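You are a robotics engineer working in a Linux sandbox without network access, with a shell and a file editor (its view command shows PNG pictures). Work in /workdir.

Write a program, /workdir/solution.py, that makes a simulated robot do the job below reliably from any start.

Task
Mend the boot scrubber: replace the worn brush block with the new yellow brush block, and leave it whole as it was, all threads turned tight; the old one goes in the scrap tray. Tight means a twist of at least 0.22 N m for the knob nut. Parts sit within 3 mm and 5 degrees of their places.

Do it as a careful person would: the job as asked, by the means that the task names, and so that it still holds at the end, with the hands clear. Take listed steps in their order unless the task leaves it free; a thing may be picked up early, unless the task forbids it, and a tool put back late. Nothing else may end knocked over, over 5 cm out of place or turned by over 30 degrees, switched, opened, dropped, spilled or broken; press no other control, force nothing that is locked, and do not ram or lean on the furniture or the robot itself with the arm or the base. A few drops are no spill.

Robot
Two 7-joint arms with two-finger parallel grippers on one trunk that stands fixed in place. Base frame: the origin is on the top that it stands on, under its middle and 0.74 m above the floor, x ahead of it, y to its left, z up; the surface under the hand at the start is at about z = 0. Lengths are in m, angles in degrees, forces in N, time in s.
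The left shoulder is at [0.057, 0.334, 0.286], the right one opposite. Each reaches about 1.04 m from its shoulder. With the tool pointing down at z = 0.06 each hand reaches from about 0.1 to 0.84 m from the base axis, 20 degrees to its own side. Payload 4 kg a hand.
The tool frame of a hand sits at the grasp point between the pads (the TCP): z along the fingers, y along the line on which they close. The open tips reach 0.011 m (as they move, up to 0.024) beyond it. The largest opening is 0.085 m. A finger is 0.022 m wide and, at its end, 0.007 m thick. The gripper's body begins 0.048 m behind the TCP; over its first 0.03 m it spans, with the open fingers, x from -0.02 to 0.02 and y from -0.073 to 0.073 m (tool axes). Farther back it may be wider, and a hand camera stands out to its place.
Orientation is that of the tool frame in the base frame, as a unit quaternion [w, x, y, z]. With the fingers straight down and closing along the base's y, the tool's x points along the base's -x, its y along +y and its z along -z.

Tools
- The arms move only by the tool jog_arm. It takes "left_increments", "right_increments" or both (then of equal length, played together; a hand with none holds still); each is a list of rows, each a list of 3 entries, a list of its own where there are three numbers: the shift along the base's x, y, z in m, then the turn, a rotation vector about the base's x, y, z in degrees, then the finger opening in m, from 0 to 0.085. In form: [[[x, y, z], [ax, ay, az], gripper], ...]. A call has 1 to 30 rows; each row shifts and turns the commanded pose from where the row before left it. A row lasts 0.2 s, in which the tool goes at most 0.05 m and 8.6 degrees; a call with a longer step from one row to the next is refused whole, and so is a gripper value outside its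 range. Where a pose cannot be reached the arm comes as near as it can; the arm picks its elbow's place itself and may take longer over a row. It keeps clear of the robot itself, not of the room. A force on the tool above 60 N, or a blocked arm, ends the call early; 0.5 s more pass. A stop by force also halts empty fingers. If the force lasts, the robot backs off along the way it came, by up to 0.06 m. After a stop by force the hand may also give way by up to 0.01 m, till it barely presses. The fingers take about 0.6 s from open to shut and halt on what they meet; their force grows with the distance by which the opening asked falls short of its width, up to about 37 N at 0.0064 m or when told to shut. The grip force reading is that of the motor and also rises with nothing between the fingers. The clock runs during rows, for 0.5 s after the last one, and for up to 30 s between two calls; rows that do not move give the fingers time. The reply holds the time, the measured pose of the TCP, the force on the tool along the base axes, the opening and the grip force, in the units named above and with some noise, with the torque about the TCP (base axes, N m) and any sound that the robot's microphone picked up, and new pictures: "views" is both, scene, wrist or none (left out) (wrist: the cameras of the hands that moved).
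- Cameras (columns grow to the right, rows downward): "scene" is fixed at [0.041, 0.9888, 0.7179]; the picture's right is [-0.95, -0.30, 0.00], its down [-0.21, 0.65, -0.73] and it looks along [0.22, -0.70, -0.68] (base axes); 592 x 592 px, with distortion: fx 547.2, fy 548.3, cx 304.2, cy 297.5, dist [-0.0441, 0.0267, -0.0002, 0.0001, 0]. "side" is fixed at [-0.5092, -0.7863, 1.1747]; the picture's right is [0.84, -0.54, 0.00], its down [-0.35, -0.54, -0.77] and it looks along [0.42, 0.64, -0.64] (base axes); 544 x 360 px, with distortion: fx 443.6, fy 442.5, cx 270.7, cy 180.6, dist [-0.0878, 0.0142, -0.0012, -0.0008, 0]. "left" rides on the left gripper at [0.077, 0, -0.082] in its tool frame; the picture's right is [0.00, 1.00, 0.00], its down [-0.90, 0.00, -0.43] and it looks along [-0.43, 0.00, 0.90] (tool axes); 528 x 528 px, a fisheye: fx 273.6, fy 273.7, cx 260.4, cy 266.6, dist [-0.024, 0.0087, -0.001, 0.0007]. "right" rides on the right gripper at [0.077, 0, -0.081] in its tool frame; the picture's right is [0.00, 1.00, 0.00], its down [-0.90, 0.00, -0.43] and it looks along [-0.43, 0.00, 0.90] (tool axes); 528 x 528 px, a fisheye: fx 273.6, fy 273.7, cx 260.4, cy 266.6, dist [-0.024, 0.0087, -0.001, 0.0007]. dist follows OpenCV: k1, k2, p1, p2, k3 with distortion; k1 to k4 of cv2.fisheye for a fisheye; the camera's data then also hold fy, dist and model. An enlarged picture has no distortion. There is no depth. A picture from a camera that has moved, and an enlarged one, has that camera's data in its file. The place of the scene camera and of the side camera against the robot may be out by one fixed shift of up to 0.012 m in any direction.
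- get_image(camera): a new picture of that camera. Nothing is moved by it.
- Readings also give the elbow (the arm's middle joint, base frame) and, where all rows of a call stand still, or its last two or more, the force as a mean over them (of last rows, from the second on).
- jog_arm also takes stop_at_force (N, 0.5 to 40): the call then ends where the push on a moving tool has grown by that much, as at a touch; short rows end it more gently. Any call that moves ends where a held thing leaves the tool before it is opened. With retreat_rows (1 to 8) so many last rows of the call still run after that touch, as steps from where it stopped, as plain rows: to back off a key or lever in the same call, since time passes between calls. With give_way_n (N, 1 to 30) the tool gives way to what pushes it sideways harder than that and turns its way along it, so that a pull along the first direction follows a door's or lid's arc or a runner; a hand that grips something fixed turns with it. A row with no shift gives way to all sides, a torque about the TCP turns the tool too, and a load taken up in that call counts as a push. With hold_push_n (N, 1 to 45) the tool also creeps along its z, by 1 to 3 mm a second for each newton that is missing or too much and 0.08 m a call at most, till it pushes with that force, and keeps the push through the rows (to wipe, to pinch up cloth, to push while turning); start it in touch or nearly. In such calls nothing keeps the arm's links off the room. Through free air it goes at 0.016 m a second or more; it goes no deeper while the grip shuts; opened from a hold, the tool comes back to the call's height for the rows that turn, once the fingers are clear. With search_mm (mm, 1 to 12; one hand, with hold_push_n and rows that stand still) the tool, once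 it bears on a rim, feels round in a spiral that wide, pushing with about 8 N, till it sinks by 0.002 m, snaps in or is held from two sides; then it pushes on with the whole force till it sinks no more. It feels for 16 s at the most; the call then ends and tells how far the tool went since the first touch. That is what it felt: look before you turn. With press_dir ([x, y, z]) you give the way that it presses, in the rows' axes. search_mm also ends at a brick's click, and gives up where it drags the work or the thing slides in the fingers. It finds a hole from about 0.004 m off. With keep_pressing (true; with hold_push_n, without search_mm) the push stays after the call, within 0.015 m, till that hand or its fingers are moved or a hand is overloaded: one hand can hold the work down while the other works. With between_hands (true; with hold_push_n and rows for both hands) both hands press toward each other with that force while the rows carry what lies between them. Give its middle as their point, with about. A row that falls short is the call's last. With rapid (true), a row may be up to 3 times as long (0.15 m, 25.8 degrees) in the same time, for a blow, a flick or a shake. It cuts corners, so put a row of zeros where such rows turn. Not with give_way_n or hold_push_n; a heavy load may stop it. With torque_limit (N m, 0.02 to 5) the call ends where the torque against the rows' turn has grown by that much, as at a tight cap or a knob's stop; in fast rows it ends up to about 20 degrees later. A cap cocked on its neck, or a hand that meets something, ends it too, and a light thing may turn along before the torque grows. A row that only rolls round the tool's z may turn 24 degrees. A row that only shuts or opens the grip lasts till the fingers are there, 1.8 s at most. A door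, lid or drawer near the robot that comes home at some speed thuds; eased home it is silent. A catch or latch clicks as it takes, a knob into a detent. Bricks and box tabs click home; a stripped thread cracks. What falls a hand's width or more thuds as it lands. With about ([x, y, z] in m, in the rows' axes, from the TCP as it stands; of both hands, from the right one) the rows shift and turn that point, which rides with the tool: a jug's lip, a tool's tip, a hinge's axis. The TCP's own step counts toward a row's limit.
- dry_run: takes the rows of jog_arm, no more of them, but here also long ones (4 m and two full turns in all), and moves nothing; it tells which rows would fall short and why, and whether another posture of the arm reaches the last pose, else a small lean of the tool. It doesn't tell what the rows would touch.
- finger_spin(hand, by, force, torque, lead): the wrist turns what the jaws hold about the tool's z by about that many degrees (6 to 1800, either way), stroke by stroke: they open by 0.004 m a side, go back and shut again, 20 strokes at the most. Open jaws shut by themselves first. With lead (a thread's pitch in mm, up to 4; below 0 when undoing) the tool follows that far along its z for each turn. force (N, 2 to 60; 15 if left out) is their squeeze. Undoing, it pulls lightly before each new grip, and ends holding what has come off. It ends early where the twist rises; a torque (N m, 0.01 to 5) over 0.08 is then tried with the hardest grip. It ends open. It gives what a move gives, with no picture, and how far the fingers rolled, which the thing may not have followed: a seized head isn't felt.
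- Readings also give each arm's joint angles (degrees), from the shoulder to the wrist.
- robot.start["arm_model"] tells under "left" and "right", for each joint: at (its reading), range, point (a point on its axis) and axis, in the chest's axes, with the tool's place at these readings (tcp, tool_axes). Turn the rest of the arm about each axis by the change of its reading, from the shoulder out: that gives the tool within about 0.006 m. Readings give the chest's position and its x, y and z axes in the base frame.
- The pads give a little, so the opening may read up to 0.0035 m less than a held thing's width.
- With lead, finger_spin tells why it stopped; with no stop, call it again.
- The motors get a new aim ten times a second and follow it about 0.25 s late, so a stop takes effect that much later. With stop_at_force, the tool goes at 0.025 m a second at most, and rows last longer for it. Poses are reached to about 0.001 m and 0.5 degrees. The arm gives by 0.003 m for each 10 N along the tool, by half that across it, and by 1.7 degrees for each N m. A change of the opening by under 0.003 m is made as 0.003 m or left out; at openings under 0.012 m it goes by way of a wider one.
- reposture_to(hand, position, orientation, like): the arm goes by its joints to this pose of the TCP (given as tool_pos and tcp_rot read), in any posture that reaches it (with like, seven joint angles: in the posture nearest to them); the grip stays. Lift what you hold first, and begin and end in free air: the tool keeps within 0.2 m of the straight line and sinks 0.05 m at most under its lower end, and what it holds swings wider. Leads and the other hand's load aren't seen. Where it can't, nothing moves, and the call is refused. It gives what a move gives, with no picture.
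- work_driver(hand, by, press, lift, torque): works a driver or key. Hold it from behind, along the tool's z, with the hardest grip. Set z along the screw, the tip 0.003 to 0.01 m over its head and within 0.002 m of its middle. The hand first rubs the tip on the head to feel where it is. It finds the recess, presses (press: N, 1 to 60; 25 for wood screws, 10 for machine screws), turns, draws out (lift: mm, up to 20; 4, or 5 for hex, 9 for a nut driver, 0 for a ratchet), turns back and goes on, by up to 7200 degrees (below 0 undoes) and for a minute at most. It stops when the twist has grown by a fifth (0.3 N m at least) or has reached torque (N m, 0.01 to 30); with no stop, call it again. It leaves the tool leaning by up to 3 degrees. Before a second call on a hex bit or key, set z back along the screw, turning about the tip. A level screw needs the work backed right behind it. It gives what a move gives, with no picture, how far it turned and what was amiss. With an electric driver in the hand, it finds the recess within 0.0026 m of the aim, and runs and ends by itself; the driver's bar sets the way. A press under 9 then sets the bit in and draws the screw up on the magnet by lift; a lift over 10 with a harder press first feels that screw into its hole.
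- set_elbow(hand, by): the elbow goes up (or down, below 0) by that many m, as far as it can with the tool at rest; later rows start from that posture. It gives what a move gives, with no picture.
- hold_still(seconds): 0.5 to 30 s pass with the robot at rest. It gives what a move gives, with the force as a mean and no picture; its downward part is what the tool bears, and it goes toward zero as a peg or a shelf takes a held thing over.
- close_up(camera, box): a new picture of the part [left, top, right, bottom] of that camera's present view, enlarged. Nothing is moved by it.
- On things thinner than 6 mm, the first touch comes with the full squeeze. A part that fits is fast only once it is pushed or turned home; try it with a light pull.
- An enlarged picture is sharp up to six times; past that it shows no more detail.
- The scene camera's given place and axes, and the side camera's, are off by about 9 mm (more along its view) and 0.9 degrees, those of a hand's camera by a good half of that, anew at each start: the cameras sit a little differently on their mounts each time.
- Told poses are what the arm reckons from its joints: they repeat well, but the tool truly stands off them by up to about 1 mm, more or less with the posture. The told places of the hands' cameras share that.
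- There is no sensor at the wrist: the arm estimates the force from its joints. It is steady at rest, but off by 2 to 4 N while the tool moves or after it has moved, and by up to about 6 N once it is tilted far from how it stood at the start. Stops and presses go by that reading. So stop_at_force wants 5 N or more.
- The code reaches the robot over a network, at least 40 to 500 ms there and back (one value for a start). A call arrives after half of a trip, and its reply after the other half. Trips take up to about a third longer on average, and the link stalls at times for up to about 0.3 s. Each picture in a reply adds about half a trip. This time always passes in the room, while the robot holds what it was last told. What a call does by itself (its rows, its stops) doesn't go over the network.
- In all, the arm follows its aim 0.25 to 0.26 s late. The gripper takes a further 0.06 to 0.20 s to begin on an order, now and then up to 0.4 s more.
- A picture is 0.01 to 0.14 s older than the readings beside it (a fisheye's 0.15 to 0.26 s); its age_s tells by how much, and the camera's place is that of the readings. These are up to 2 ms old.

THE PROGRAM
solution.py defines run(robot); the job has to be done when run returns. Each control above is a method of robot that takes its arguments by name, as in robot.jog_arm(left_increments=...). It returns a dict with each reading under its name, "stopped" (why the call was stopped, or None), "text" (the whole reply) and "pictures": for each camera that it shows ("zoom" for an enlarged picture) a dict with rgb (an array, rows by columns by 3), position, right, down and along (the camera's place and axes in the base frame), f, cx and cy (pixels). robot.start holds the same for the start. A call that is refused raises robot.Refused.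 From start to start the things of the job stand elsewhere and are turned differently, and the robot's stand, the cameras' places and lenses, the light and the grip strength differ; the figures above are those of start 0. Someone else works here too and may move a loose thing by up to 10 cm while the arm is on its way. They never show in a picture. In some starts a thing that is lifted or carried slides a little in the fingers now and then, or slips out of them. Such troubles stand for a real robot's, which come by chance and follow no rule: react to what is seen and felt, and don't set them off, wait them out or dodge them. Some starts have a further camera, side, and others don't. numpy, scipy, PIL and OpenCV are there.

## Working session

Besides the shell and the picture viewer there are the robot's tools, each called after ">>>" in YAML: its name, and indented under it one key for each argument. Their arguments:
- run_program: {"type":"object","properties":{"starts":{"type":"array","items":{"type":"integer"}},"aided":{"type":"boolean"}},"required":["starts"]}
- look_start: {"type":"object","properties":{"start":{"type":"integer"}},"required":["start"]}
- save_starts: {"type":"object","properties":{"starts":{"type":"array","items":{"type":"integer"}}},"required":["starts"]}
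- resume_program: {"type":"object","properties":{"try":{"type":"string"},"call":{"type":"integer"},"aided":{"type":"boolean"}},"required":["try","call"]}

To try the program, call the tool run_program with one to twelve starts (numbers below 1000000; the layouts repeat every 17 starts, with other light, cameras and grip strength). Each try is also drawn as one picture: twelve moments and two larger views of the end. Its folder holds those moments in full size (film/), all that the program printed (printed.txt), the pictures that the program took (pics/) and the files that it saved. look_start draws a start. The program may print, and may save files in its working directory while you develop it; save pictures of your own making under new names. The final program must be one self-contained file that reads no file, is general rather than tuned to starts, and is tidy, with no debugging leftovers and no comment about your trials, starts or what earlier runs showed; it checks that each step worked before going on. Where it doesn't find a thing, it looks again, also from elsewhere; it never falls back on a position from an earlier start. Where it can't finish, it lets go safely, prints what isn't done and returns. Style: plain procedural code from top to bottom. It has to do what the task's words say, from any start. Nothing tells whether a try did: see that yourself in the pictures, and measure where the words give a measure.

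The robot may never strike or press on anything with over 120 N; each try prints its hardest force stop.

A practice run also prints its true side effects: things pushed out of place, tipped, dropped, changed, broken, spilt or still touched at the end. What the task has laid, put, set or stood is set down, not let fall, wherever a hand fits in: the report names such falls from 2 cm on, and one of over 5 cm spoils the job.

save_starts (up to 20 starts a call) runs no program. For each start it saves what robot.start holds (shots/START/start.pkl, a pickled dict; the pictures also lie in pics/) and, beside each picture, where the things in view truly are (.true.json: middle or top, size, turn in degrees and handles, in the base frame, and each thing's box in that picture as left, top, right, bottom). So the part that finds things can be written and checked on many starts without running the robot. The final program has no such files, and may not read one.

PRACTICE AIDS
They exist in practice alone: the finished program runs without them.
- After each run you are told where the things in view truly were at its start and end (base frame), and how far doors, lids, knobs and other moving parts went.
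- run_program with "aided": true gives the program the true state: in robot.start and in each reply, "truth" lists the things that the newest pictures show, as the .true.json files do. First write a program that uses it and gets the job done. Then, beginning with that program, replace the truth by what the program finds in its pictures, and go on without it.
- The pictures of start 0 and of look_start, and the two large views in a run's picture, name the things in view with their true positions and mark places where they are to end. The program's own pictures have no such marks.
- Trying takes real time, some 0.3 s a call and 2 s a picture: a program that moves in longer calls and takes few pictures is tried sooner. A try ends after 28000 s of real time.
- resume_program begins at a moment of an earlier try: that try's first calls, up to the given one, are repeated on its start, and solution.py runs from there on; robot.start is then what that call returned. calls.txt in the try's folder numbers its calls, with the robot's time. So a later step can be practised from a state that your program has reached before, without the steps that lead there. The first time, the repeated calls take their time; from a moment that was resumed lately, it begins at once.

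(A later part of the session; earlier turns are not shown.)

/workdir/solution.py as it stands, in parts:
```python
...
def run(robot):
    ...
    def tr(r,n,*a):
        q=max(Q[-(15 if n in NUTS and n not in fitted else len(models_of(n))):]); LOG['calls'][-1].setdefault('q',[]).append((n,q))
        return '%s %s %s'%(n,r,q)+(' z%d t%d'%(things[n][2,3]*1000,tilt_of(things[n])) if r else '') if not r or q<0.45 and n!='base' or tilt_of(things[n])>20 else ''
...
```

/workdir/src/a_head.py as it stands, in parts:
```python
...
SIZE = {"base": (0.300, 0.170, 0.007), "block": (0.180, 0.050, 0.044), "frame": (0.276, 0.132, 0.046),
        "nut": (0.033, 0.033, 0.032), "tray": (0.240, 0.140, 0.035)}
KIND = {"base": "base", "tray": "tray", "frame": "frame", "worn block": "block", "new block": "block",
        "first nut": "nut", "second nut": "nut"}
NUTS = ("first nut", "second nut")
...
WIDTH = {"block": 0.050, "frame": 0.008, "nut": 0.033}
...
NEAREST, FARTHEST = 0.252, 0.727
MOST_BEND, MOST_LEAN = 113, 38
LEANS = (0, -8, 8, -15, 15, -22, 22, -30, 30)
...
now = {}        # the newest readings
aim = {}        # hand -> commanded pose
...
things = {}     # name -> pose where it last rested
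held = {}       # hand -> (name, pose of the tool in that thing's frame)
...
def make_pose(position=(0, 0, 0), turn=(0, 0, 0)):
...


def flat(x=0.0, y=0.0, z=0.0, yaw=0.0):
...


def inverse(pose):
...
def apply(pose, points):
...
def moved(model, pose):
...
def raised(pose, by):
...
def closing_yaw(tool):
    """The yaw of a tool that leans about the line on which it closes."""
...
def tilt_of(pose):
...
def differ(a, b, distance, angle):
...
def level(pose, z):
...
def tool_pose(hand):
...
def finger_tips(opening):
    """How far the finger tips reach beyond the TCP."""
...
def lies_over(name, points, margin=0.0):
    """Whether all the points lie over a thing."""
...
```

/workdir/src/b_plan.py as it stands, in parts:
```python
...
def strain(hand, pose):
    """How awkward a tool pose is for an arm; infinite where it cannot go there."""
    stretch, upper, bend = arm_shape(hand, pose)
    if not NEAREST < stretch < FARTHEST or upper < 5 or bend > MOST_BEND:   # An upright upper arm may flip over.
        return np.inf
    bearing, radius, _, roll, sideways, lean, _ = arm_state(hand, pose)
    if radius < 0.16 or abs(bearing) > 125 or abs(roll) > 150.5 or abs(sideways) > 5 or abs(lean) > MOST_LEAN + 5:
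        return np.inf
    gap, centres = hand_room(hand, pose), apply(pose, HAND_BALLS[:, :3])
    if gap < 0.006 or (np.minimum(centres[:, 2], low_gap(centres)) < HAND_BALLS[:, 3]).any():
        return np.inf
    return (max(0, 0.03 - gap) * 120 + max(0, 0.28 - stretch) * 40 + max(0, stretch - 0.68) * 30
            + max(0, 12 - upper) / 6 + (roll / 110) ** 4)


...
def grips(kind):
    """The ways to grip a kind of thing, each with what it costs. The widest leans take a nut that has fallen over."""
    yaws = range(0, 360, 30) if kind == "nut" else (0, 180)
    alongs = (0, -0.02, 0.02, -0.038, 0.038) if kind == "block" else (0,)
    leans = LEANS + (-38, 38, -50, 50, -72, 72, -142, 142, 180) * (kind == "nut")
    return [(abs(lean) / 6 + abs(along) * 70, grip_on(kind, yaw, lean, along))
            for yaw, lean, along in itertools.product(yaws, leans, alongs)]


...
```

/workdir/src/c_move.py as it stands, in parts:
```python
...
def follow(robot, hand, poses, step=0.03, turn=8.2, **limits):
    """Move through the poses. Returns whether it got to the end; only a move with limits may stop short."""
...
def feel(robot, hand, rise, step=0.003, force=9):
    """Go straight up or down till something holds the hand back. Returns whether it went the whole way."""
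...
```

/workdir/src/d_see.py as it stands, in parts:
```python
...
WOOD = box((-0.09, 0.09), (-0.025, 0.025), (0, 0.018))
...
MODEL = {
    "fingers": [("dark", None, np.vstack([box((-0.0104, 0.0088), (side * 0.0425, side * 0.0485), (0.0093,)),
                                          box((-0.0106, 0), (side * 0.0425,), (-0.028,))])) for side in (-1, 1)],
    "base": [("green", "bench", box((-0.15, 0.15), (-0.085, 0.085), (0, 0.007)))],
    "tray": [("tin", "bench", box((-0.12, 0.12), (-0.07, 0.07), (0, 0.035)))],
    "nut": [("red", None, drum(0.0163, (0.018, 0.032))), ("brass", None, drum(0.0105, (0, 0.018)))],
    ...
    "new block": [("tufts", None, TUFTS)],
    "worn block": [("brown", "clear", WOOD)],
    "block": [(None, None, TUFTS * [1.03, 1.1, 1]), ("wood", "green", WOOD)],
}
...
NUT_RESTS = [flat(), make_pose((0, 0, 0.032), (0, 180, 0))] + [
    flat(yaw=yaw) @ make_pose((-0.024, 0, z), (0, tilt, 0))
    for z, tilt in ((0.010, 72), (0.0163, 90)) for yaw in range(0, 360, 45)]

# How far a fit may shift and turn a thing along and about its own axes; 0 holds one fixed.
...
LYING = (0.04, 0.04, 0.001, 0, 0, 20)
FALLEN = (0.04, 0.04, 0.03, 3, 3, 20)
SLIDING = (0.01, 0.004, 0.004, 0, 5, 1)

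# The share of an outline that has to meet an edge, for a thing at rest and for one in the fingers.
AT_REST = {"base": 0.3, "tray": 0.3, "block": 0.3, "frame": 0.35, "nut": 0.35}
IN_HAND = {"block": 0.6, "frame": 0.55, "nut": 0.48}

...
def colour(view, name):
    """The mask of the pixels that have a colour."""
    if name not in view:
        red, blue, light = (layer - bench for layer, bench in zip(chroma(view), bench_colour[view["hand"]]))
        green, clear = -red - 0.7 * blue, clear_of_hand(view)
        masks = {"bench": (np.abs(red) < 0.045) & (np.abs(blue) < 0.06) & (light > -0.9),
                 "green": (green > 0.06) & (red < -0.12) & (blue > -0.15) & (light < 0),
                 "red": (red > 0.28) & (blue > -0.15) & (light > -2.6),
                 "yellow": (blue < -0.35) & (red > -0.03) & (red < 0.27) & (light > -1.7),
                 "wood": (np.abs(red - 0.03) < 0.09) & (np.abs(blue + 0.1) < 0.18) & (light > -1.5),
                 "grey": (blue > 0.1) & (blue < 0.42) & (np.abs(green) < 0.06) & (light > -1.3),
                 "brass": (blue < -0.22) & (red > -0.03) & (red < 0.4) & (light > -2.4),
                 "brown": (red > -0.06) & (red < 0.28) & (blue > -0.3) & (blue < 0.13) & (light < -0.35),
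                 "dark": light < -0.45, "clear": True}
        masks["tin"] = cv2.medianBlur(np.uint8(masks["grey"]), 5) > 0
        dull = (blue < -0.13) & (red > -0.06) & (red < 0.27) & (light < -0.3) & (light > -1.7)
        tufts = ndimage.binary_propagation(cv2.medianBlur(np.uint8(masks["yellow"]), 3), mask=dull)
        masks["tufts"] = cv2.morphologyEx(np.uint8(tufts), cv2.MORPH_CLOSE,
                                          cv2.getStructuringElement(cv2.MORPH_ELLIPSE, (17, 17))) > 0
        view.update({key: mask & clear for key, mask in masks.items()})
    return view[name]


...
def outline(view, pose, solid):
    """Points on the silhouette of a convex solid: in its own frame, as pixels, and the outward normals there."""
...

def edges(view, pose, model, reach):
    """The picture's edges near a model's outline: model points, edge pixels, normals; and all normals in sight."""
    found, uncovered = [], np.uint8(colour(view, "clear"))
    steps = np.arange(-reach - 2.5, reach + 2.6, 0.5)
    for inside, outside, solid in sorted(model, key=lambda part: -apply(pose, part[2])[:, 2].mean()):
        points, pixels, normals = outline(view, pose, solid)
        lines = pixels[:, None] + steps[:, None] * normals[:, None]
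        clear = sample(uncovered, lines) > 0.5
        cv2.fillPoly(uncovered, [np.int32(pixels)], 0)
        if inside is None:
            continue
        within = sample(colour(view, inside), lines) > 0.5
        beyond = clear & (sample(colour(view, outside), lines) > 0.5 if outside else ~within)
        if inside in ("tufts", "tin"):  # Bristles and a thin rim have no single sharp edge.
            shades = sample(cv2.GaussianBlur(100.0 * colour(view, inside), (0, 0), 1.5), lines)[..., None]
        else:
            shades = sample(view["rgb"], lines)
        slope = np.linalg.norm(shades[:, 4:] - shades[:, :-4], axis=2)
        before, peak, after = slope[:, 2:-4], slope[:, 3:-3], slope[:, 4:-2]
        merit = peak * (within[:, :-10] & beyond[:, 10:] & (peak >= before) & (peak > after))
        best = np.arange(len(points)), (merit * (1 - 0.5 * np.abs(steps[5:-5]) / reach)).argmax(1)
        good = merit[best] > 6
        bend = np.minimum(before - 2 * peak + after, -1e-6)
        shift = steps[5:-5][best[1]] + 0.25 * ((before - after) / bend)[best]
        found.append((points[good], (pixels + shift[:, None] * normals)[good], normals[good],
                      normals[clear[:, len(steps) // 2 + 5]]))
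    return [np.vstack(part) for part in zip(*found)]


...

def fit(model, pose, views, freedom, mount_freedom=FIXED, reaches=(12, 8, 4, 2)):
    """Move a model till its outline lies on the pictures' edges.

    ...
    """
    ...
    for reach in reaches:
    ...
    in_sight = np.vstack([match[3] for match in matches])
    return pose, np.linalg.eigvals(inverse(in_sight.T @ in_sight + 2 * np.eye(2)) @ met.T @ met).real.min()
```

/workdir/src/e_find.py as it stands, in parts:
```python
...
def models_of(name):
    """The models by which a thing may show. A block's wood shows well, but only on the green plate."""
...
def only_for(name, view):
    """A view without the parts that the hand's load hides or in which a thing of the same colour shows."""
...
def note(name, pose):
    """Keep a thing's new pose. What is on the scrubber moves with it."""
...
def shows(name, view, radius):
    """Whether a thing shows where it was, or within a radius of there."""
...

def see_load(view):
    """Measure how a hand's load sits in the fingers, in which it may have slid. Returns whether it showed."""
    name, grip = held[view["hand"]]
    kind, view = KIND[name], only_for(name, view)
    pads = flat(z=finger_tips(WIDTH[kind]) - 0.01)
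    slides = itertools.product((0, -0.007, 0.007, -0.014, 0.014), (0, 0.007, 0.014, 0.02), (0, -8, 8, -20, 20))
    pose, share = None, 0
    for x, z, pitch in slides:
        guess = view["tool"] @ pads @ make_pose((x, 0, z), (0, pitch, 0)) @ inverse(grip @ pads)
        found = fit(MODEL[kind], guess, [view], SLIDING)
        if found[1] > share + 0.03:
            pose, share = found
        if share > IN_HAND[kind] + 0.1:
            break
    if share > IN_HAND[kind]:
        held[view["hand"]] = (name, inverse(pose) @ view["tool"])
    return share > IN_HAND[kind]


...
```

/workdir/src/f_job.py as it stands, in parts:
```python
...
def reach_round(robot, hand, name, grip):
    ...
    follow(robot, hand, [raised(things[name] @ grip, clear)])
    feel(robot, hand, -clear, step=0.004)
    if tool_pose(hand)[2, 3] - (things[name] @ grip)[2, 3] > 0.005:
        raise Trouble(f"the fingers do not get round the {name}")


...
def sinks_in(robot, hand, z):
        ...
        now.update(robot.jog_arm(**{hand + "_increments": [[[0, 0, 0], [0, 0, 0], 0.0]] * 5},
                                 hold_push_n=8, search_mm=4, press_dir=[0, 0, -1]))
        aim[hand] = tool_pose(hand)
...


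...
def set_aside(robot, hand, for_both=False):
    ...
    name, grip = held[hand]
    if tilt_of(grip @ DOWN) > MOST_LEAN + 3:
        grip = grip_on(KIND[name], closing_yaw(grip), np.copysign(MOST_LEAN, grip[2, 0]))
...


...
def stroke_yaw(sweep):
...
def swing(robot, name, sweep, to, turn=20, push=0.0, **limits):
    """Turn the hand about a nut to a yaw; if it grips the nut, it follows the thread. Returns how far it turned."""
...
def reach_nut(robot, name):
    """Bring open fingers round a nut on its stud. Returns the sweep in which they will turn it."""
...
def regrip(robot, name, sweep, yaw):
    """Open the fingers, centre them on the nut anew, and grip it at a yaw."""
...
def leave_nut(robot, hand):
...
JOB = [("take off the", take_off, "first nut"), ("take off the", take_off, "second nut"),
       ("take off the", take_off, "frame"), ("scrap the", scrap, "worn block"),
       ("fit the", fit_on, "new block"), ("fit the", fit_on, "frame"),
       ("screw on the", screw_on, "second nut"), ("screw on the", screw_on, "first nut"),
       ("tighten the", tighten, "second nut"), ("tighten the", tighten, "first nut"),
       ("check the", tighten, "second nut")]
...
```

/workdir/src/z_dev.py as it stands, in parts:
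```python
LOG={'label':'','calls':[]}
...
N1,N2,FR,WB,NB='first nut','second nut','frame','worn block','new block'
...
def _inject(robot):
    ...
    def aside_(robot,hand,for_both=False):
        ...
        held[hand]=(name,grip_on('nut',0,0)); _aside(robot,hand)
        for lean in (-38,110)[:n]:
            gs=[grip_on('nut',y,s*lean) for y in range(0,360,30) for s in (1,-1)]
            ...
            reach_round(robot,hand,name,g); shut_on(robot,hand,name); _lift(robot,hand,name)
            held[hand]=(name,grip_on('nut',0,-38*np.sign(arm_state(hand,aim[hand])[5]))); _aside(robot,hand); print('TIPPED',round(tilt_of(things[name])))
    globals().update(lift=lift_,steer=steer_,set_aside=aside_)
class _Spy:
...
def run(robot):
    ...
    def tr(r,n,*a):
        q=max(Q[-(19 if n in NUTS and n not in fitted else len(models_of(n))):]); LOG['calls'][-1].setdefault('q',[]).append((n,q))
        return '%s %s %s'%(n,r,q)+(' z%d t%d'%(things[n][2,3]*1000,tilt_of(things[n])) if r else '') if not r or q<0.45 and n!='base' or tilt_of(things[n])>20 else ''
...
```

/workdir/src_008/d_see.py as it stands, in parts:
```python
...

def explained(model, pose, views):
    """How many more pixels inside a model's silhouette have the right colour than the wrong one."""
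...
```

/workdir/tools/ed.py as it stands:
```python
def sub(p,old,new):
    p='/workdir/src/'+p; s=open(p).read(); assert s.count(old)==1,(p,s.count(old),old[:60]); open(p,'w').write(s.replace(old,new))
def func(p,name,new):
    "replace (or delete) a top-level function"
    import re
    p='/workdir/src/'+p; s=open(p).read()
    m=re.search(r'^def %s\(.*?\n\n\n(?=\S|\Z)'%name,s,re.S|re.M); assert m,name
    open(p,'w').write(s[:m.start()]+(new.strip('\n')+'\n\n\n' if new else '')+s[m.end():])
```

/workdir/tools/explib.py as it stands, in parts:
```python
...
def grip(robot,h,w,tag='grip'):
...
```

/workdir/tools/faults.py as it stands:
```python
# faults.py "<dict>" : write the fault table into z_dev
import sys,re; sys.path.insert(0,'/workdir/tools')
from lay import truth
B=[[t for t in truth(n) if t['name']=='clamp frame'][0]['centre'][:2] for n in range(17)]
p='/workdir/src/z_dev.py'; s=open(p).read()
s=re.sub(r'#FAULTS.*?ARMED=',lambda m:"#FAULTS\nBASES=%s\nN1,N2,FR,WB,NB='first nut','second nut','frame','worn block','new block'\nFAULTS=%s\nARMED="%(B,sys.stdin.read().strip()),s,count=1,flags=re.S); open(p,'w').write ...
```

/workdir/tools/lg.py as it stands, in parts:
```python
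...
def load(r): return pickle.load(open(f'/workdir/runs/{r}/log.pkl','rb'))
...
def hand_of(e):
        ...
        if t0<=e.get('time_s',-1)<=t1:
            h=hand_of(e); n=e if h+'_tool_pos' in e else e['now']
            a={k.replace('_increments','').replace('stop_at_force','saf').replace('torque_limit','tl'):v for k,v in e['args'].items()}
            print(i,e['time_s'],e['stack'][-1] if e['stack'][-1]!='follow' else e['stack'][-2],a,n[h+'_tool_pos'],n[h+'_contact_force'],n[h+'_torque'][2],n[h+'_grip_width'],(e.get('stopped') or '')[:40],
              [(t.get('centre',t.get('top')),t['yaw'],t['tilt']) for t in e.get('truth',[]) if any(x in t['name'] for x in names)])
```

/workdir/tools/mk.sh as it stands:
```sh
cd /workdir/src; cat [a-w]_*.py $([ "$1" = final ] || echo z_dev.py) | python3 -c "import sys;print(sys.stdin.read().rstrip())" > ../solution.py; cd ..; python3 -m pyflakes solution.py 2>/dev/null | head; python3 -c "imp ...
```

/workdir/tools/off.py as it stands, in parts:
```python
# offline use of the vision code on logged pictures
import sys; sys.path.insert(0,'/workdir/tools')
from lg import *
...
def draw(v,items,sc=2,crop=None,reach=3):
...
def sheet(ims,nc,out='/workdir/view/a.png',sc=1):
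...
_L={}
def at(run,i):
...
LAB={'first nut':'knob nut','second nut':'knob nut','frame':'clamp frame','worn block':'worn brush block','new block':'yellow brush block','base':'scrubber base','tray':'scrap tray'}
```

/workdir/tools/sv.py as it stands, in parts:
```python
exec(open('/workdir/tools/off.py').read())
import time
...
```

```bash
cd /workdir && cat > /tmp/e4.py <<'E'
import sys; sys.path.insert(0,'/workdir/tools')
from ed import *
sub('d_see.py','dull = (blue < -0.13)','dull = (blue < -0.2)')
sub('d_see.py','("wood", "green", WOOD)','("wood", "cool", WOOD)')
sub('d_see.py','''"dark": light < -0.45, "clear": True}''','''"cool": red < -0.09, "dark": light < -0.45, "clear": True}''')
sub('d_see.py','"tray": 0.3, "block": 0.3,','"tray": 0.3, "block": 0.25,')
E
python3 /tmp/e4.py; cat > /tmp/t8.py <<'E'
exec(open('/workdir/tools/off.py').read())
import inspect
src=open('/workdir/src/d_see.py').read(); s=src[src.index('def fit('):].replace('.real.min()','.real.min(), len(met), len(in_sight)'); exec(s)
out=[]
for r in sorted(glob.glob('/workdir/runs/00[89]*')):
    run=r.split('/')[-1]; at(run,20); L=_L[run]
    I=[i for i,e in enumerate(L) if 'pics' in e and e['stack'][-2]=='steer' and 'nut' in e['label']]
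    for i in I[3::4][:2]:
        v=at(run,i); name,grip=held[v['hand']]; w=only_for(name,v); pads=flat(z=finger_tips(.033)-.01); F=[]
        for x,z,pitch in itertools.product((0,-.007,.007),(0,.007),(0,-8,8,-20,20)):
            p,q,n,m=fit(MODEL['nut'],v['tool']@pads@make_pose((x,0,z),(0,pitch,0))@inverse(grip@pads),[w],SLIDING); F.append((tilt_of(p),q,n,m))
        F=np.array(F); bad=F[F[:,0]>7]; b=bad[bad[:,1].argmax()] if len(bad) else np.zeros(4)
        print(run[2:3]+run[-2:],i,F[0],b,bad[:,2].max() if len(bad) else 0)
E
python3 /tmp/t8.py | sed -E 's/ +/ /g; s/\. / /g; s/\[ /[/g' | paste - -
```

```text
834 307 [0.52 0.59 82 99 ] [25.3 0.84 93 99 ] 93.0	834 393 [0.89 0.62 84 101 ] [23.58 0.92 95 99 ] 95.0
835 295 [0.4 0.69 88 101 ] [26.11 0.85 96 101 ] 96.0	835 390 [0 0.67 83 96 ] [26.34 0.87 94 98 ] 94.0
836 293 [0.52 0.74 98 108 ] [30.79 0.84 99 103 ] 99.0	836 376 [0.39 0.73 108 117 ] [28.4 0.83 106 112 ] 106.0
837 296 [0.62 0.57 83 101 ] [24.19 0.83 77 84 ] 77.0	837 378 [0.89 0.64 93 105 ] [18.71 0.78 69 75 ] 83.0
838 293 [1.02 0.72 98 107 ] [26.8 0.77 96 105 ] 96.0	838 373 [0.11 0.64 93 105 ] [25.98 0.85 85 89 ] 85.0
839 281 [0.63 0.7 105 120 ] [17.32 0.25 34 85 ] 34.0	839 361 [0 0.68 107 119 ] [18.33 0.27 45 138 ] 45.0
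841 315 [0.77 0.74 97 106 ] [27.05 0.8 87 102 ] 92.0	841 411 [1.04 0.68 92 104 ] [28.89 0.92 99 101 ] 99.0
847 293 [1.13 0.78 107 114 ] [26.11 0.77 90 108 ] 90.0	847 380 [1.04 0.69 101 114 ] [29.84 0.82 97 110 ] 97.0
848 332 [0 0.61 87 102 ] [18.17 0.84 68 73 ] 80.0	848 343 [0.69 0.63 86 101 ] [18.51 0.81 66 72 ] 70.0
923 393 [0 0.63 89 103 ] [15.49 0.45 64 98 ] 64.0	923 479 [0.3 0.8 99 104 ] [22.3 0.58 56 85 ] 56.0
926 411 [0 0.61 77 102 ] [18.74 0.67 51 71 ] 51.0	926 491 [0 0.65 89 106 ] [26.42 0.76 75 87 ] 75.0
929 531 [0.24 0.67 94 109 ] [31.57 0.84 92 104 ] 92.0	929 616 [0.78 0.6 77 93 ] [20.39 0.78 60 67 ] 60.0
935 406 [0.41 0.65 90 104 ] [16.42 0.77 69 78 ] 89.0	935 511 [0.36 0.49 77 106 ] [28.69 0.56 70 98 ] 70.0
939 351 [0.42 0.62 100 126 ] [9.8 0.31 47 138 ] 51.0	939 431 [0 0.56 92 125 ] [19.26 0.41 51 76 ] 52.0
942 323 [0.53 0.63 89 102 ] [27.47 0.67 89 100 ] 89.0	942 403 [0.69 0.72 95 105 ] [26.04 0.86 95 104 ] 96.0
945 355 [0.83 0.68 91 100 ] [17.96 0.72 59 77 ] 90.0	945 440 [0.45 0.7 113 126 ] [0 0 0 0.] 0
947 334 [0.69 0.7 106 116 ] [13.89 0.55 64 101 ] 64.0	947 443 [0 0.7 93 104 ] [17.72 0.37 35 73 ] 43.0
948 310 [0.67 0.68 86 99 ] [16.28 0.58 57 76 ] 57.0	948 401 [0 0.63 88 101 ] [22.86 0.73 61 67 ] 63.0
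949 357 [0.21 0.68 105 117 ] [11.33 0.37 73 130 ] 73.0	949 439 [0 0.75 104 120 ] [7.25 0.18 38 140 ] 38.0
```

```bash
cd /workdir && cat > /tmp/e5.py <<'E'
import sys; sys.path.insert(0,'/workdir/tools')
from ed import *
func('e_find.py','see_load','''
def see_load(view):
    """Measure how a hand's load sits in the fingers, in which it may have slid. Returns whether it showed."""
    name, grip = held[view["hand"]]
    kind, view = KIND[name], only_for(name, view)
    pads, best = flat(z=finger_tips(WIDTH[kind]) - 0.01), IN_HAND[kind]
    pitches = (0,) if kind == "nut" else (0, -8, 8, -20, 20)    # A knob's outline fits at any pitch that hides its sleeve.
    for pitch, x, z in itertools.product(pitches, (0, -0.007, 0.007, -0.014, 0.014), (0, 0.007, 0.014, 0.02)):
        guess = view["tool"] @ pads @ make_pose((x, 0, z), (0, pitch, 0)) @ inverse(grip @ pads)
        pose, share = fit(MODEL[kind], guess, [view], SLIDING)
        if share > best and not differ(guess, pose, np.inf, 7):
            best, held[view["hand"]] = share + 0.03, (name, inverse(pose) @ view["tool"])
            if share > IN_HAND[kind] + 0.1:
                break
    return best > IN_HAND[kind]
''')
sub('d_see.py','"frame": 0.55, "nut": 0.48}','"frame": 0.55, "nut": 0.43}')
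E
python3 /tmp/e5.py; cat > /tmp/t9.py <<'E'
exec(open('/workdir/tools/off.py').read())
ims=[]
def show(run,name,t0,t1,pic=True):
    at(run,20); L=_L[run]; P=[(i,e) for i,e in enumerate(L) if 'pics' in e]; print(run); cur=None
    for (i,e),(j,f) in zip(P,P[1:]+P[-1:]):
        if t0<e['now']['time_s']<t1 and not e['held']:
            v=at(run,i)
            if cur is not None: things[name]=cur
            ok=shows(name,v,0.16); cur=p=things[name]; c=apply(p,(0,0,SIZE[KIND[name]][2]/2)); T=min([t for t in e['truth'] if LAB[name]==t['name']],key=lambda t:np.linalg.norm(t['centre']-c))
            print(' ',i,e['stack'][-2],ok,(c*1000).round(),round(tilt_of(p)),round(closing_yaw(p)),'|',T['centre'],T['tilt'],T['yaw'],[round(float(fit(m,p,[only_for(name,v)],(1e-4,)*6)[1]),2) for m in models_of(name)])
            if pic: ims.append(draw(v,[(models_of(name)[-1],p)],sc=1))
show('009_start38','worn block',541,590)
show('009_start26','frame',494,560)
show('009_start35','first nut',1380,1430)
show('009_start23','first nut',205,420,False)
show('009_start33','second nut',372,490,False)
sheet(ims,4,sc=0.8)
E
python3 /tmp/t9.py
```

```text
009_start38
  237 find True [282. -69.  -8.] 0 -148 | [0.3, -0.06, 0.033] 3 -149.0 [0.11, 0.75]
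  239 reach_round True [279. -68.  -3.] 0 -149 | [0.3, -0.06, 0.033] 3 -149.0 [0.0, 0.71]
009_start26
  197 find True [333. 125.  75.] 0 139 | [0.333, 0.126, 0.074] 0 139.0 [0.66]
  203 find True [333. 125.  75.] 0 139 | [0.333, 0.126, 0.074] 0 139.0 [0.64]
  205 reach_round True [333. 125.  75.] 0 139 | [0.333, 0.126, 0.074] 0 139.0 [0.77]
009_start35
  524 find True [517. 123.   2.] 0 180 | [0.518, 0.127, 0.02] 164 85.0 [0.47]
  526 reach_round True [515. 125.  18.] 90 -169 | [0.518, 0.127, 0.02] 164 85.0 [0.44]
  534 find True [513. 126.  13.] 72 174 | [0.518, 0.127, 0.02] 164 85.0 [0.62]
009_start23
  93 find True [130. 166.  24.] 72 -5 | [0.132, 0.165, 0.023] 90 87.0 [0.71]
  100 find True [131. 166.  26.] 90 -4 | [0.132, 0.165, 0.023] 90 87.0 [0.84]
  107 find True [131. 166.  26.] 90 -5 | [0.132, 0.165, 0.023] 90 87.0 [0.83]
  114 find True [131. 166.  25.] 90 -2 | [0.132, 0.165, 0.023] 90 87.0 [0.83]
  121 find True [131. 165.  28.] 90 -4 | [0.132, 0.165, 0.023] 90 87.0 [0.92]
  128 find True [131. 165.  24.] 90 -4 | [0.132, 0.165, 0.023] 90 87.0 [0.87]
  130 reach_round True [128. 166.  25.] 72 -3 | [0.132, 0.165, 0.023] 90 87.0 [0.84]
009_start33
  177 find False [ 320. -106.   52.] 0 180 | [0.301, 0.12, 0.016] 0 -75.0 [0.0]
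  182 find False [ 320. -106.   52.] 0 180 | [0.301, 0.12, 0.016] 0 -75.0 [0.0]
  184 reach_round False [ 320. -106.   52.] 0 180 | [0.301, 0.12, 0.016] 0 -75.0 [0.0]
  189 find False [ 320. -106.   52.] 0 180 | [0.301, 0.12, 0.016] 0 -75.0 [0.0]
  193 find False [ 320. -106.   52.] 0 180 | [0.301, 0.12, 0.016] 0 -75.0 [0.0]
  195 reach_round False [ 320. -106.   52.] 0 180 | [0.301, 0.12, 0.016] 0 -75.0 [0.0]
  200 find False [ 320. -106.   52.] 0 180 | [0.301, 0.12, 0.016] 0 -75.0 [0.0]
  204 find False [ 320. -106.   52.] 0 180 | [0.301, 0.12, 0.016] 0 -75.0 [0.0]
  206 reach_round False [ 320. -106.   52.] 0 180 | [0.301, 0.12, 0.016] 0 -75.0 [0.0]
  211 find False [ 320. -106.   52.] 0 180 | [0.301, 0.12, 0.016] 0 -75.0 [0.0]
```

View /workdir/view/a.png

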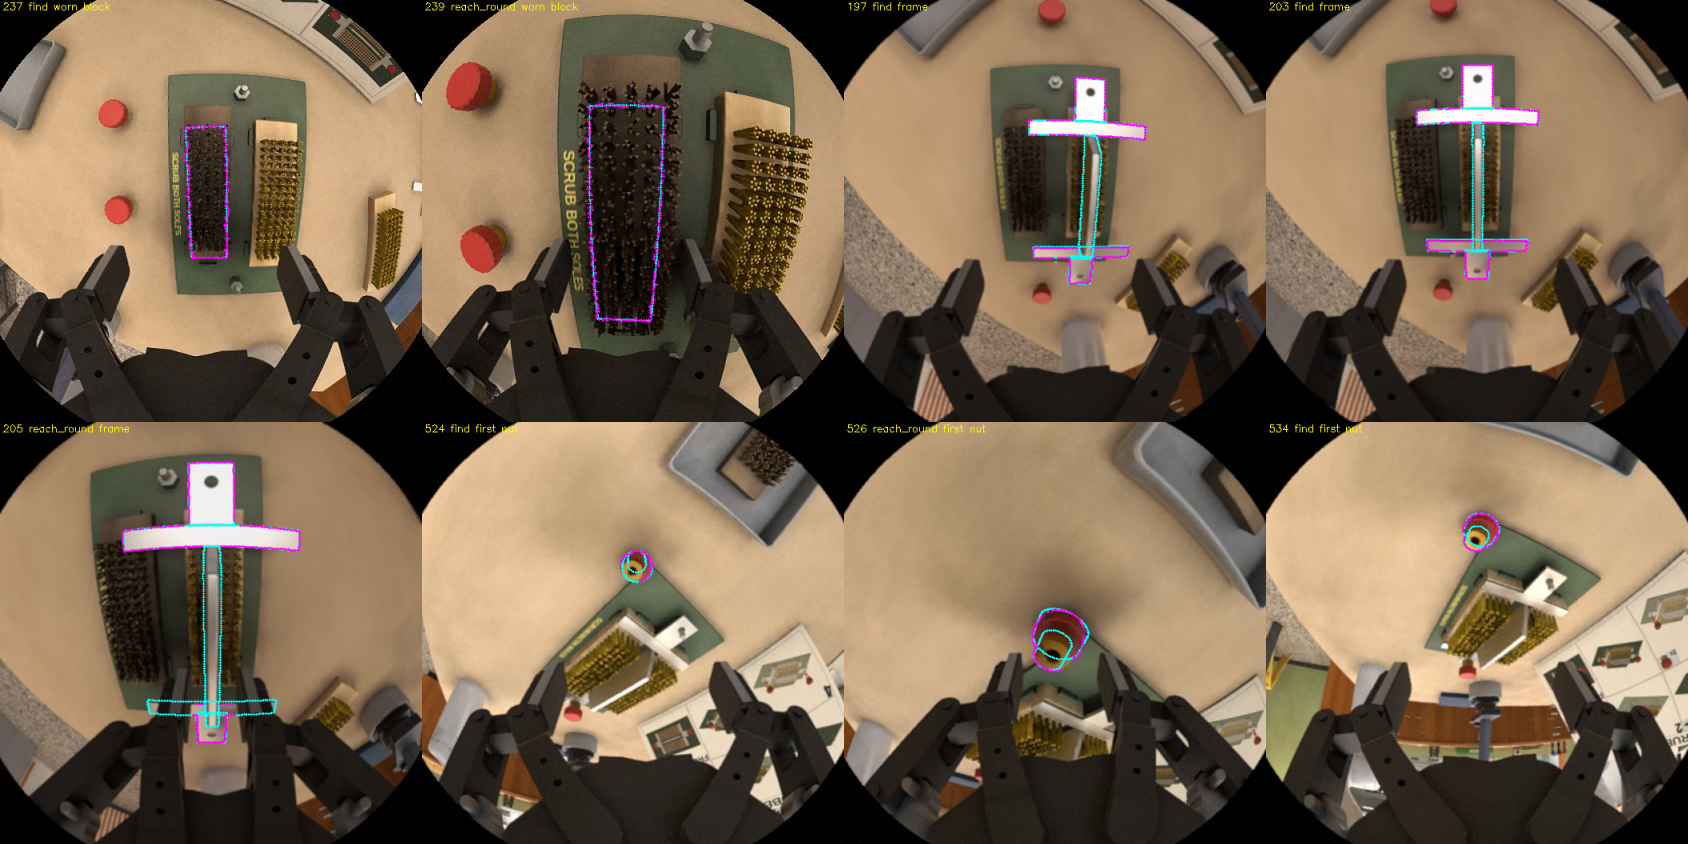

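```bash
cd /workdir && cat > /tmp/e6.py <<'E'
import sys; sys.path.insert(0,'/workdir/tools')
from ed import *
sub('d_see.py','''    flat(yaw=yaw) @ make_pose((-0.024, 0, z), (0, tilt, 0))
    for z, tilt in ((0.010, 72), (0.0163, 90)) for yaw in range(0, 360, 45)]
''','''    flat(yaw=yaw) @ make_pose((-0.024, 0, 0.0133), (0, 81, 0)) for yaw in range(0, 360, 30)]
''')
sub('z_dev.py','(19 if n in NUTS','(15 if n in NUTS')
sub('d_see.py','''FALLEN = (0.04, 0.04, 0.03, 3, 3, 20)
''','''PERCHED = (0, 0, 0.03, 3, 3, 0)
TIPPED = (0, 0, 0, 20, 20, 0)
''')
sub('d_see.py','"worn block": [("brown", "clear", WOOD)]','"worn block": [("brown", "ground", WOOD)]')
sub('d_see.py','''        masks["tin"] =''','''        masks["ground"] = cv2.medianBlur(np.uint8(masks["bench"] | masks["cool"]), 5) > 0
        masks["tin"] =''')
func('e_find.py','track','''
def lowest(kind, pose):
    return min(solid[:, 2].min() for _, _, solid in moved(MODEL[kind], pose))


def track(name, view, guess=None):
    """Measure a thing that lies about where it was, or is guessed to be. Returns whether it showed there."""
    kind, guess, view = KIND[name], things[name] if guess is None else guess, only_for(name, view)
    loose, pivot = kind in WIDTH and name not in fitted, (0, 0, 0.024)
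    perched = loose and lies_over("base", guess[:3, 3], 0.02)
    starts, needed = [guess], AT_REST[kind]
    if loose and kind == "nut":
        starts += [flat(*apply(guess, pivot)[:2], lowest(kind, guess) * perched) @ rest for rest in NUT_RESTS]
    for start, model in itertools.product(starts, models_of(name)):
        middle = flat(*apply(start, pivot))
        attitude = inverse(middle) @ start
        freedom = np.dot([1, perched, tilt_of(start) > 30], [LYING, PERCHED, TIPPED])
        pose, share = fit(moved(model, attitude), middle, [view], freedom)
        if share > needed:
            pose, needed = level(pose, (pose if perched else middle)[2, 3]) @ attitude, share + 0.02
            note(name, raised(pose, max(0, -lowest(kind, pose))))
    return needed > AT_REST[kind]
''')
sub('a_head.py','MOST_BEND, MOST_LEAN = 113, 38','MOST_BEND, MOST_LEAN = 113, 41')
sub('b_plan.py','abs(lean) > MOST_LEAN + 5','abs(lean) > MOST_LEAN + 3')
sub('b_plan.py','(-38, 38, -50, 50, -72, 72, -142, 142, 180)','(-41, 41, -48, 48, -56, 56, -81, 81, -140, 140, 180)')
sub('f_job.py','> MOST_LEAN + 3:','> MOST_LEAN + 2:')
sub('f_job.py','''    feel(robot, hand, -clear, step=0.004)
    if tool_pose(hand)[2, 3] - (things[name] @ grip)[2, 3] > 0.005:''','''    if not feel(robot, hand, -clear, step=0.004):
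        follow(robot, hand, [raised(aim[hand], 0.003)])
    if tool_pose(hand)[2, 3] - (things[name] @ grip)[2, 3] > 0.011:''')
E
python3 /tmp/e6.py; cat > /tmp/t9.py <<'E'
exec(open('/workdir/tools/off.py').read())
_fit=fit; Q=[]
def fit(*a,**k):
    r=_fit(*a,**k); Q.append(round(float(r[1]),2)); return r
import collections; D=collections.defaultdict(list)
for r in sorted(glob.glob('/workdir/runs/%s*'%sys.argv[1])):
    run=r.split('/')[-1]; at(run,20); L=_L[run]; P=[(i,e) for i,e in enumerate(L) if 'pics' in e]
    for (i,e),(j,f) in zip(P,P[1:]):
        for name in {n for n,q in e.get('q',[]) if q>0.3}:
            if name=='worn block' or name in NUTS and name not in e['fitted']:
                v=at(run,i); mid=(0,0,SIZE[KIND[name]][2]/2); c=apply(f['things'][name],mid)
                T=min([t for t in e['truth'] if LAB[name]==t['name']],key=lambda t:np.linalg.norm(t['centre']-c))
                if name=='worn block': things[name]=flat(T['centre'][0]+.002,T['centre'][1]-.002,min(max(T['centre'][2]-.022,0),.007),T['yaw']+1)
                else: things[name]=flat(T['centre'][0]+.002,T['centre'][1]-.002)
                Q.clear(); ok=track(name,v); p=things[name]; err=(apply(p,mid)-T['centre'])*1000
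                if name=='worn block': D[name,round(T['centre'][2],3)].append((*Q,np.hypot(*err[:2]),err[2]))
                else:
                    D['nut',round(T['tilt']/10)*10].append((Q[1],Q[2],max(Q[3:]),np.hypot(*err[:2]),err[2]))
                    if abs(tilt_of(p)-T['tilt'])>25: print('WRONG',run,i,tilt_of(p),T,Q)
for k,v in sorted(D.items()): print(k,len(v),np.min(v,0),np.median(v,0),np.max(v,0))
E
python3 /tmp/t9.py 009
```

```text
WRONG 009_start29 343 0.0 {'name': 'knob nut', 'centre': [0.459, 0.36, 0.016], 'size': [0.033, 0.033, 0.032], 'yaw': 29.0, 'tilt': 180, 'foot_top_z': [0.0, 0.032]} [0.81, 0.81, 0.47, 0.6, 0.63, 0.58, 0.56, 0.62, 0.68, 0.64, 0.6, 0.6, 0.62, 0.65, 0.62]
WRONG 009_start33 189 180.0 {'name': 'knob nut', 'centre': [0.375, -0.336, 0.016], 'size': [0.033, 0.033, 0.032], 'yaw': 114.0, 'tilt': 90, 'foot_top_z': [-0.007, 0.04]} [0.3, 0.3, 0.83, 0.22, 0.48, 0.33, 0.19, 0.21, 0.3, 0.66, 0.7, 0.67, 0.47, 0.25, 0.14]
WRONG 009_start35 524 81.0 {'name': 'knob nut', 'centre': [0.518, 0.127, 0.02], 'size': [0.033, 0.033, 0.032], 'yaw': 85.0, 'tilt': 164, 'foot_top_z': [-0.001, 0.04]} [0.48, 0.48, 0.52, 0.61, 0.63, 0.39, 0.35, 0.4, 0.33, 0.22, 0.24, 0.52, 0.37, 0.61, 0.6]
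('nut', 0) 82 [0.62 0.   0.37 0.04 0.  ] [0.85 0.29 0.64 0.98 0.  ] [0.96 0.51 0.78 4.61 4.89]
('nut', 70) 12 [0.09 0.11 0.62 0.25 0.8 ] [0.2  0.33 0.92 0.97 0.8 ] [0.7  0.73 0.97 3.11 0.8 ]
('nut', 90) 35 [ 0.    0.1   0.53  0.27 -5.41] [ 0.3   0.4   0.85  0.93 -0.2 ] [0.63 0.83 0.92 9.98 2.31]
('nut', 160) 3 [0.39 0.52 0.49 1.62 0.18] [0.4  0.62 0.61 3.19 5.48] [0.48 0.67 0.63 7.05 6.98]
('nut', 180) 7 [0.   0.47 0.36 0.31 0.  ] [0.36 0.62 0.61 1.58 0.  ] [0.81 0.66 0.68 2.92 0.  ]
('worn block', 0.026) 13 [ 0.    0.41  0.1  -2.94] [0.63 0.91 0.86 0.  ] [0.81 0.95 2.6  1.21]
('worn block', 0.029) 24 [ 0.49  0.39  0.25 -7.  ] [ 0.72  0.76  0.9  -0.  ] [0.92 0.91 1.9  1.45]
('worn block', 0.033) 1 [ 0.82  0.91  1.1  -1.15] [ 0.82  0.91  1.1  -1.15] [ 0.82  0.91  1.1  -1.15]
```

```bash
cd /workdir && cat > /tmp/e7.py <<'E'
import sys; sys.path.insert(0,'/workdir/tools')
from ed import *
s=open('/workdir/src_008/d_see.py').read()
open('/workdir/src/d_see.py','a').write(s[s.index('def explained'):])
sub('e_find.py','starts, needed = [guess], AT_REST[kind]','starts, best = [guess], -np.inf')
sub('e_find.py','''        if share > needed:
            pose, needed = level(pose, (pose if perched else middle)[2, 3]) @ attitude, share + 0.02
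            note(name, raised(pose, max(0, -lowest(kind, pose))))
    return needed > AT_REST[kind]
''','''        merit = explained(model, pose @ attitude, view) if len(starts) > 1 else share
        if share > AT_REST[kind] and merit > best:
            pose, best = level(pose, (pose if perched else middle)[2, 3]) @ attitude, 1.03 * merit
            note(name, raised(pose, max(0, -lowest(kind, pose))))
    return best > -np.inf
''')
func('d_see.py','explained','''
def explained(model, pose, view):
    """How many more pixels inside a model's silhouette have the right colour than a wrong one."""
    drawn = np.zeros(view["rgb"].shape[:2], np.uint8)
    parts = list(enumerate(highest_first(model, pose), 1))
    for number, (_, _, solid) in reversed(parts):
        cv2.fillPoly(drawn, [np.int32(16 * outline(view, pose, solid)[1])], number, shift=4)
    right = sum(colour(view, inside)[drawn == number].sum() for number, (inside, _, _) in parts)
    return 2 * right - colour(view, "clear")[drawn > 0].sum()
''')
sub('d_see.py','in sorted(model, key=lambda part: -apply(pose, part[2])[:, 2].mean()):','in highest_first(model, pose):')
sub('d_see.py','''def edges(''','''def highest_first(model, pose):
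    return sorted(model, key=lambda part: -apply(pose, part[2])[:, 2].mean())


def edges(''')
E
python3 /tmp/e7.py; python3 /tmp/t9.py 009 | cut -c1-260
```

```text
WRONG 009_start33 189 180.0 {'name': 'knob nut', 'centre': [0.375, -0.336, 0.016], 'size': [0.033, 0.033, 0.032], 'yaw': 114.0, 'tilt': 90, 'foot_top_z': [-0.007, 0.04]} [0.3, 0.3, 0.83, 0.22, 0.48, 0.33, 0.19, 0.21, 0.3, 0.66, 0.7, 0.67, 0.47, 0.25, 0.14]
('nut', 0) 82 [0.62 0.   0.37 0.04 0.  ] [0.85 0.29 0.64 0.98 0.  ] [0.96 0.51 0.78 4.61 4.89]
('nut', 70) 12 [0.09 0.11 0.62 0.25 0.8 ] [0.2  0.33 0.92 1.01 0.8 ] [0.7  0.73 0.97 3.11 0.8 ]
('nut', 90) 35 [ 0.    0.1   0.53  0.2  -0.2 ] [ 0.3   0.4   0.85  0.95 -0.2 ] [0.63 0.83 0.92 9.98 5.25]
('nut', 160) 3 [0.39 0.52 0.49 1.59 5.48] [0.4  0.62 0.61 1.62 6.86] [0.48 0.67 0.63 3.19 6.98]
('nut', 180) 7 [0.   0.47 0.36 0.31 0.  ] [0.36 0.62 0.61 1.35 0.  ] [0.81 0.66 0.68 2.92 0.  ]
('worn block', 0.026) 13 [ 0.    0.41  0.1  -2.94] [0.63 0.91 0.86 0.  ] [0.81 0.95 2.6  1.21]
('worn block', 0.029) 24 [ 0.49  0.39  0.25 -7.  ] [ 0.72  0.76  0.9  -0.  ] [0.92 0.91 1.9  1.45]
('worn block', 0.033) 1 [ 0.82  0.91  1.1  -1.15] [ 0.82  0.91  1.1  -1.15] [ 0.82  0.91  1.1  -1.15]
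```

```bash
cd /workdir && python3 tools/lg.py 009_start23 674 690 worn | cut -c1-200;  python3 tools/lg.py 009_start29 990 997 frame | cut -c1-200; python3 - <<'E'
import sys,glob,collections; sys.path.insert(0,'/workdir/tools')
from lg import *
C=collections.Counter()
for r in sorted(glob.glob('/workdir/runs/009*')):
    run=r.split('/')[-1]; L=load(run)
    for i,e in enumerate(L):
        if 'search_mm' in e['args']:
            h=hand_of(e); print(run,i,e['label'],round(e['time_s']-L[i-1]['time_s']),(np.subtract(e[h+'_tool_pos'],L[i-1][h+'_tool_pos'])*1000).round(1),e[h+'_contact_force'],(e['stopped'] or '')[:150])
        for x in e['extra']:
            if 'sound' in x: C[e['label'],x[:60]]+=1
print(C)
print(load('009_start23')[264].get('stopped'),load('009_start23')[265].get('stopped'),load('009_start23')[266].get('stopped'))
E
```

```text
263 675.0 set_jaws {'right': 1} [0.1496, 0.0294, 0.0336] [-2.5, 1.1, -0.2] 0.0 0.05  [([0.15, 0.031, 0.029], -91.0, 0)]
264 676.8 feel {'right': 5, 'saf': 14} [0.1497, 0.0293, 0.0557] [-3.1, 0.5, -2.8] -0.08 0.05  [([0.15, 0.031, 0.051], -91.0, 0)]
265 678.6 go {'right': 3} [0.1493, 0.0293, 0.1002] [-2.2, 2.0, -1.3] 0.05 0.0392 stopped in row 3 (right hand): the held  [([0.15, 0.03, 0.029], -91.0, 0)]
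266 679.6 set_jaws {'right': 1} [0.1493, 0.0293, 0.1001] [-2.3, 2.0, -1.3] 0.05 0.0  [([0.15, 0.03, 0.029], -91.0, 0)]
267 681.0 set_jaws {'right': 1} [0.1493, 0.0293, 0.1001] [-2.1, 2.0, -1.3] 0.05 0.0129  [([0.15, 0.03, 0.029], -91.0, 0)]
268 688.1 go {'right': 30} [0.4949, -0.3857, 0.3702] [0.1, 1.5, -1.6] 0.13 0.0129  [([0.15, 0.03, 0.029], -91.0, 0)]
431 990.7 set_jaws {'left': 1} [0.6597, 0.3002, 0.0522] [-2.2, -0.7, 3.2] 0.35 0.008  [([0.66, 0.3, 0.023], 166.0, 0)]
432 992.3 feel {'left': 5, 'saf': 14} [0.6601, 0.3002, 0.0741] [0.9, -1.9, -2.8] 0.01 0.008  [([0.66, 0.3, 0.045], 166.0, 0)]
433 993.8 go {'left': 3} [0.6603, 0.3001, 0.1351] [0.9, -1.4, -0.2] -0.13 0.0 stopped in row 3 (left hand): the held t [([0.66, 0.304, 0.023], 165.0, 0)]
434 994.6 set_jaws {'left': 1} [0.6603, 0.3001, 0.135] [-0.2, -1.4, -0.8] -0.03 0.0  [([0.66, 0.304, 0.023], 165.0, 0)]
435 995.6 set_jaws {'left': 1} [0.6602, 0.3002, 0.1349] [-0.3, -1.4, -0.8] -0.04 0.0128  [([0.66, 0.304, 0.023], 165.0, 0)]
009_start23 484 fit_on first nut 12 [ 3.   0.7 -4.9] [-1.4, 1.5, 0.9] stopped in row 5 (right hand): it sank and bears again, or is held from two sides; the commanded pose is now the measured one
009_start26 496 fit_on first nut 10 [-1.6 -3.6 -5. ] [0.5, 0.7, 1.6] stopped in row 5 (right hand): it sank and bears again, or is held from two sides; the commanded pose is now the measured one
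009_start35 411 fit_on second nut 9 [-2.7  0.  -4.5] [1.8, 1.0, 0.7] stopped in row 5 (left hand): it sank and bears again, or is held from two sides; the commanded pose is now the measured one
009_start39 290 fit_on new block 11 [ 3.2 -2.6 -4. ] [0.8, -0.3, -3.0] stopped in row 5 (right hand): it sank and bears again, or is held from two sides; the commanded pose is now the measured one
009_start49 335 fit_on frame 18 [  0.4   0.2 -15.6] [-0.2, -6.6, 5.1] 
Counter()
None stopped in row 3 (right hand): the held thing left the tool; the commanded pose is now the measured one None
```

```bash
cd /workdir && cat tools/tq.py; python3 tools/tq.py 009_start45 009_start48 009_start49 009_start39 | cut -c1-260; python3 - <<'E'
import sys,glob,collections; sys.path.insert(0,'/workdir/tools')
from lg import *
C=collections.Counter()
for run in ('009_start29','009_start48','009_start45'):
    for e in load(run):
        for x in e['extra']: C[x[:22]]+=1
print(C.most_common(20))
E
```

```text
# torque traces of turn_tight, with the nut's true turn where truth is logged
import sys; sys.path.insert(0,'/workdir/tools')
from lg import *
for r in sys.argv[1:]:
    L=load(r); out=''; last=None; y0=None
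    for e in L:
        if 'tighten' in e['stack'] and 'turn_tight' in e['stack'] and e['call']=='jog_arm':
            h=hand_of(e); ns=[t for t in e.get('truth',[]) if t['name']=='knob nut']
            y=min(ns,key=lambda t:np.linalg.norm(np.array(t['centre'][:2])-e[h+'_tool_pos'][:2]))['yaw'] if ns else 0
            if e['label'][-10:]!=last: out+='\n  '; last=e['label'][-10:]; y0=y
            if e[h+'_grip_width']<0.04 and e['stack'][-1]=='follow':
                d=round((y0-y+20)%360-20); y0=y
                out+=('|%s'%('S' if e['stopped'] else '') if 'torque_limit' in e['args'] else ' ')+('%d:'%d if ns else '')+('%.2f'%e[h+'_torque'][2]).replace('0.','.')
    print(r,out)
009_start45 
  |146:.17|64:.07 3:.06|S87:.06 3:.25 0:.99 0:.71
  |S0:-.20 0:.46 2:.51 1:.65 0:.52
  |S-4:-.09 3:.28 1:.86 0:.77
009_start48 
  |146:.04|48:.00 3:.02|S99:-.01 2:.06 4:-.21 3:.12 0:.81 1:.78
  |S12:-.45 1:.68 2:.69 2:.50
  |S-3:-.13 2:.13 1:.50 0:.51 0:.20 0:.51 0:.73 1:.92
009_start49 
  |147:.14|63:.07 3:.10|S90:-.12 3:.12 0:.61 0:.34 0:.63 0:.63 0:.55
  |S11:.12 2:.46 2:.47 3:.46 3:.55 2:.54 3:.54 2:.63
  |S-2:-.09 2:.51 0:.75 0:.72
009_start39 
  |151:.17|60:.17|S94:-.06 2:.38 0:1.07 0:.90
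  |S8:.02 2:.51 3:.66 2:.43 3:.45 2:.53 1:.59 1:.63
  |S-3:.17 3:.27 0:1.22 0:.91
[('taken', 450), ('stopped in row 3 (left', 14), ('stopped in row 2 (left', 8), ('stopped in row 4 (righ', 7), ('stopped in row 12 (rig', 6), ('stopped in row 11 (lef', 6), ('stopped in row 4 (left', 4), ('stopped in row 3 (righ', 4), ('stopped in row 8 (left', 3), ('stopped in row 7 (righ', 3), ('stopped in row 21 (lef', 3), ('stopped in row 27 (lef', 2), ('stopped in row 8 (righ', 2), ('stopped in row 14 (lef', 2), ('stopped in row 12 (lef', 1), ('stopped in row 15 (lef', 1), ('stopped in row 13 (lef', 1), ('stopped in row 5 (left', 1), ('stopped in row 16 (lef', 1), ('stopped in row 10 (lef', 1)]
```

```bash
cd /workdir && cat > /tmp/e8.py <<'E'
import sys; sys.path.insert(0,'/workdir/tools')
from ed import *
sub('z_dev.py','''    globals().update(lift=lift_''','''    def probe(robot,name):
        sweep=hand,_,low,high=reach_nut(robot,name); regrip(robot,name,sweep,(low+high)/2); o=[]
        for _ in range(22):
            swing(robot,name,sweep,stroke_yaw(sweep)+2)
            y=min([t for t in LOG['calls'][-1]['truth'] if t['name']=='knob nut'],key=lambda t:np.hypot(*(t['centre'][:2]-aim[hand][:2,3])))['yaw']
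            o.append('%d:%.2f'%(y,now[hand+'_torque'][2]))
        print('PROBE',name,*o); leave_nut(robot,hand)
    if 'probe' in F:
        P=[('probe',probe,n) for n in F['probe']]; JOB[:0]=P; JOB.extend(P)
    globals().update(lift=lift_''')
sub('z_dev.py','for lean in (-38,110)','for lean in (-41,120)')
sub('z_dev.py','-38*np.sign','-41*np.sign')
E
python3 /tmp/e8.py; python3 tools/faults.py <<'E'
{1:{(N1,False):(1,0.001),(N2,True):(1,0)},
 4:{(N2,False):(1,0.003),(WB,False):(1,0.004)},
 5:{'probe':(N1,N2)},
 6:{(N1,False):(1,-0.002),(N2,'tip'):2},
 12:{'probe':(N2,N1)},
 16:{(N2,False):(1,-0.003),(FR,True):(12,0),(NB,'bias'):(-0.003,0.003)},
 14:{(N1,False):(1,0.0),(FR,False):(1,0.001),(N2,'tip'):1}}
E
bash tools/mk.sh
```

```text
1414 solution.py
```

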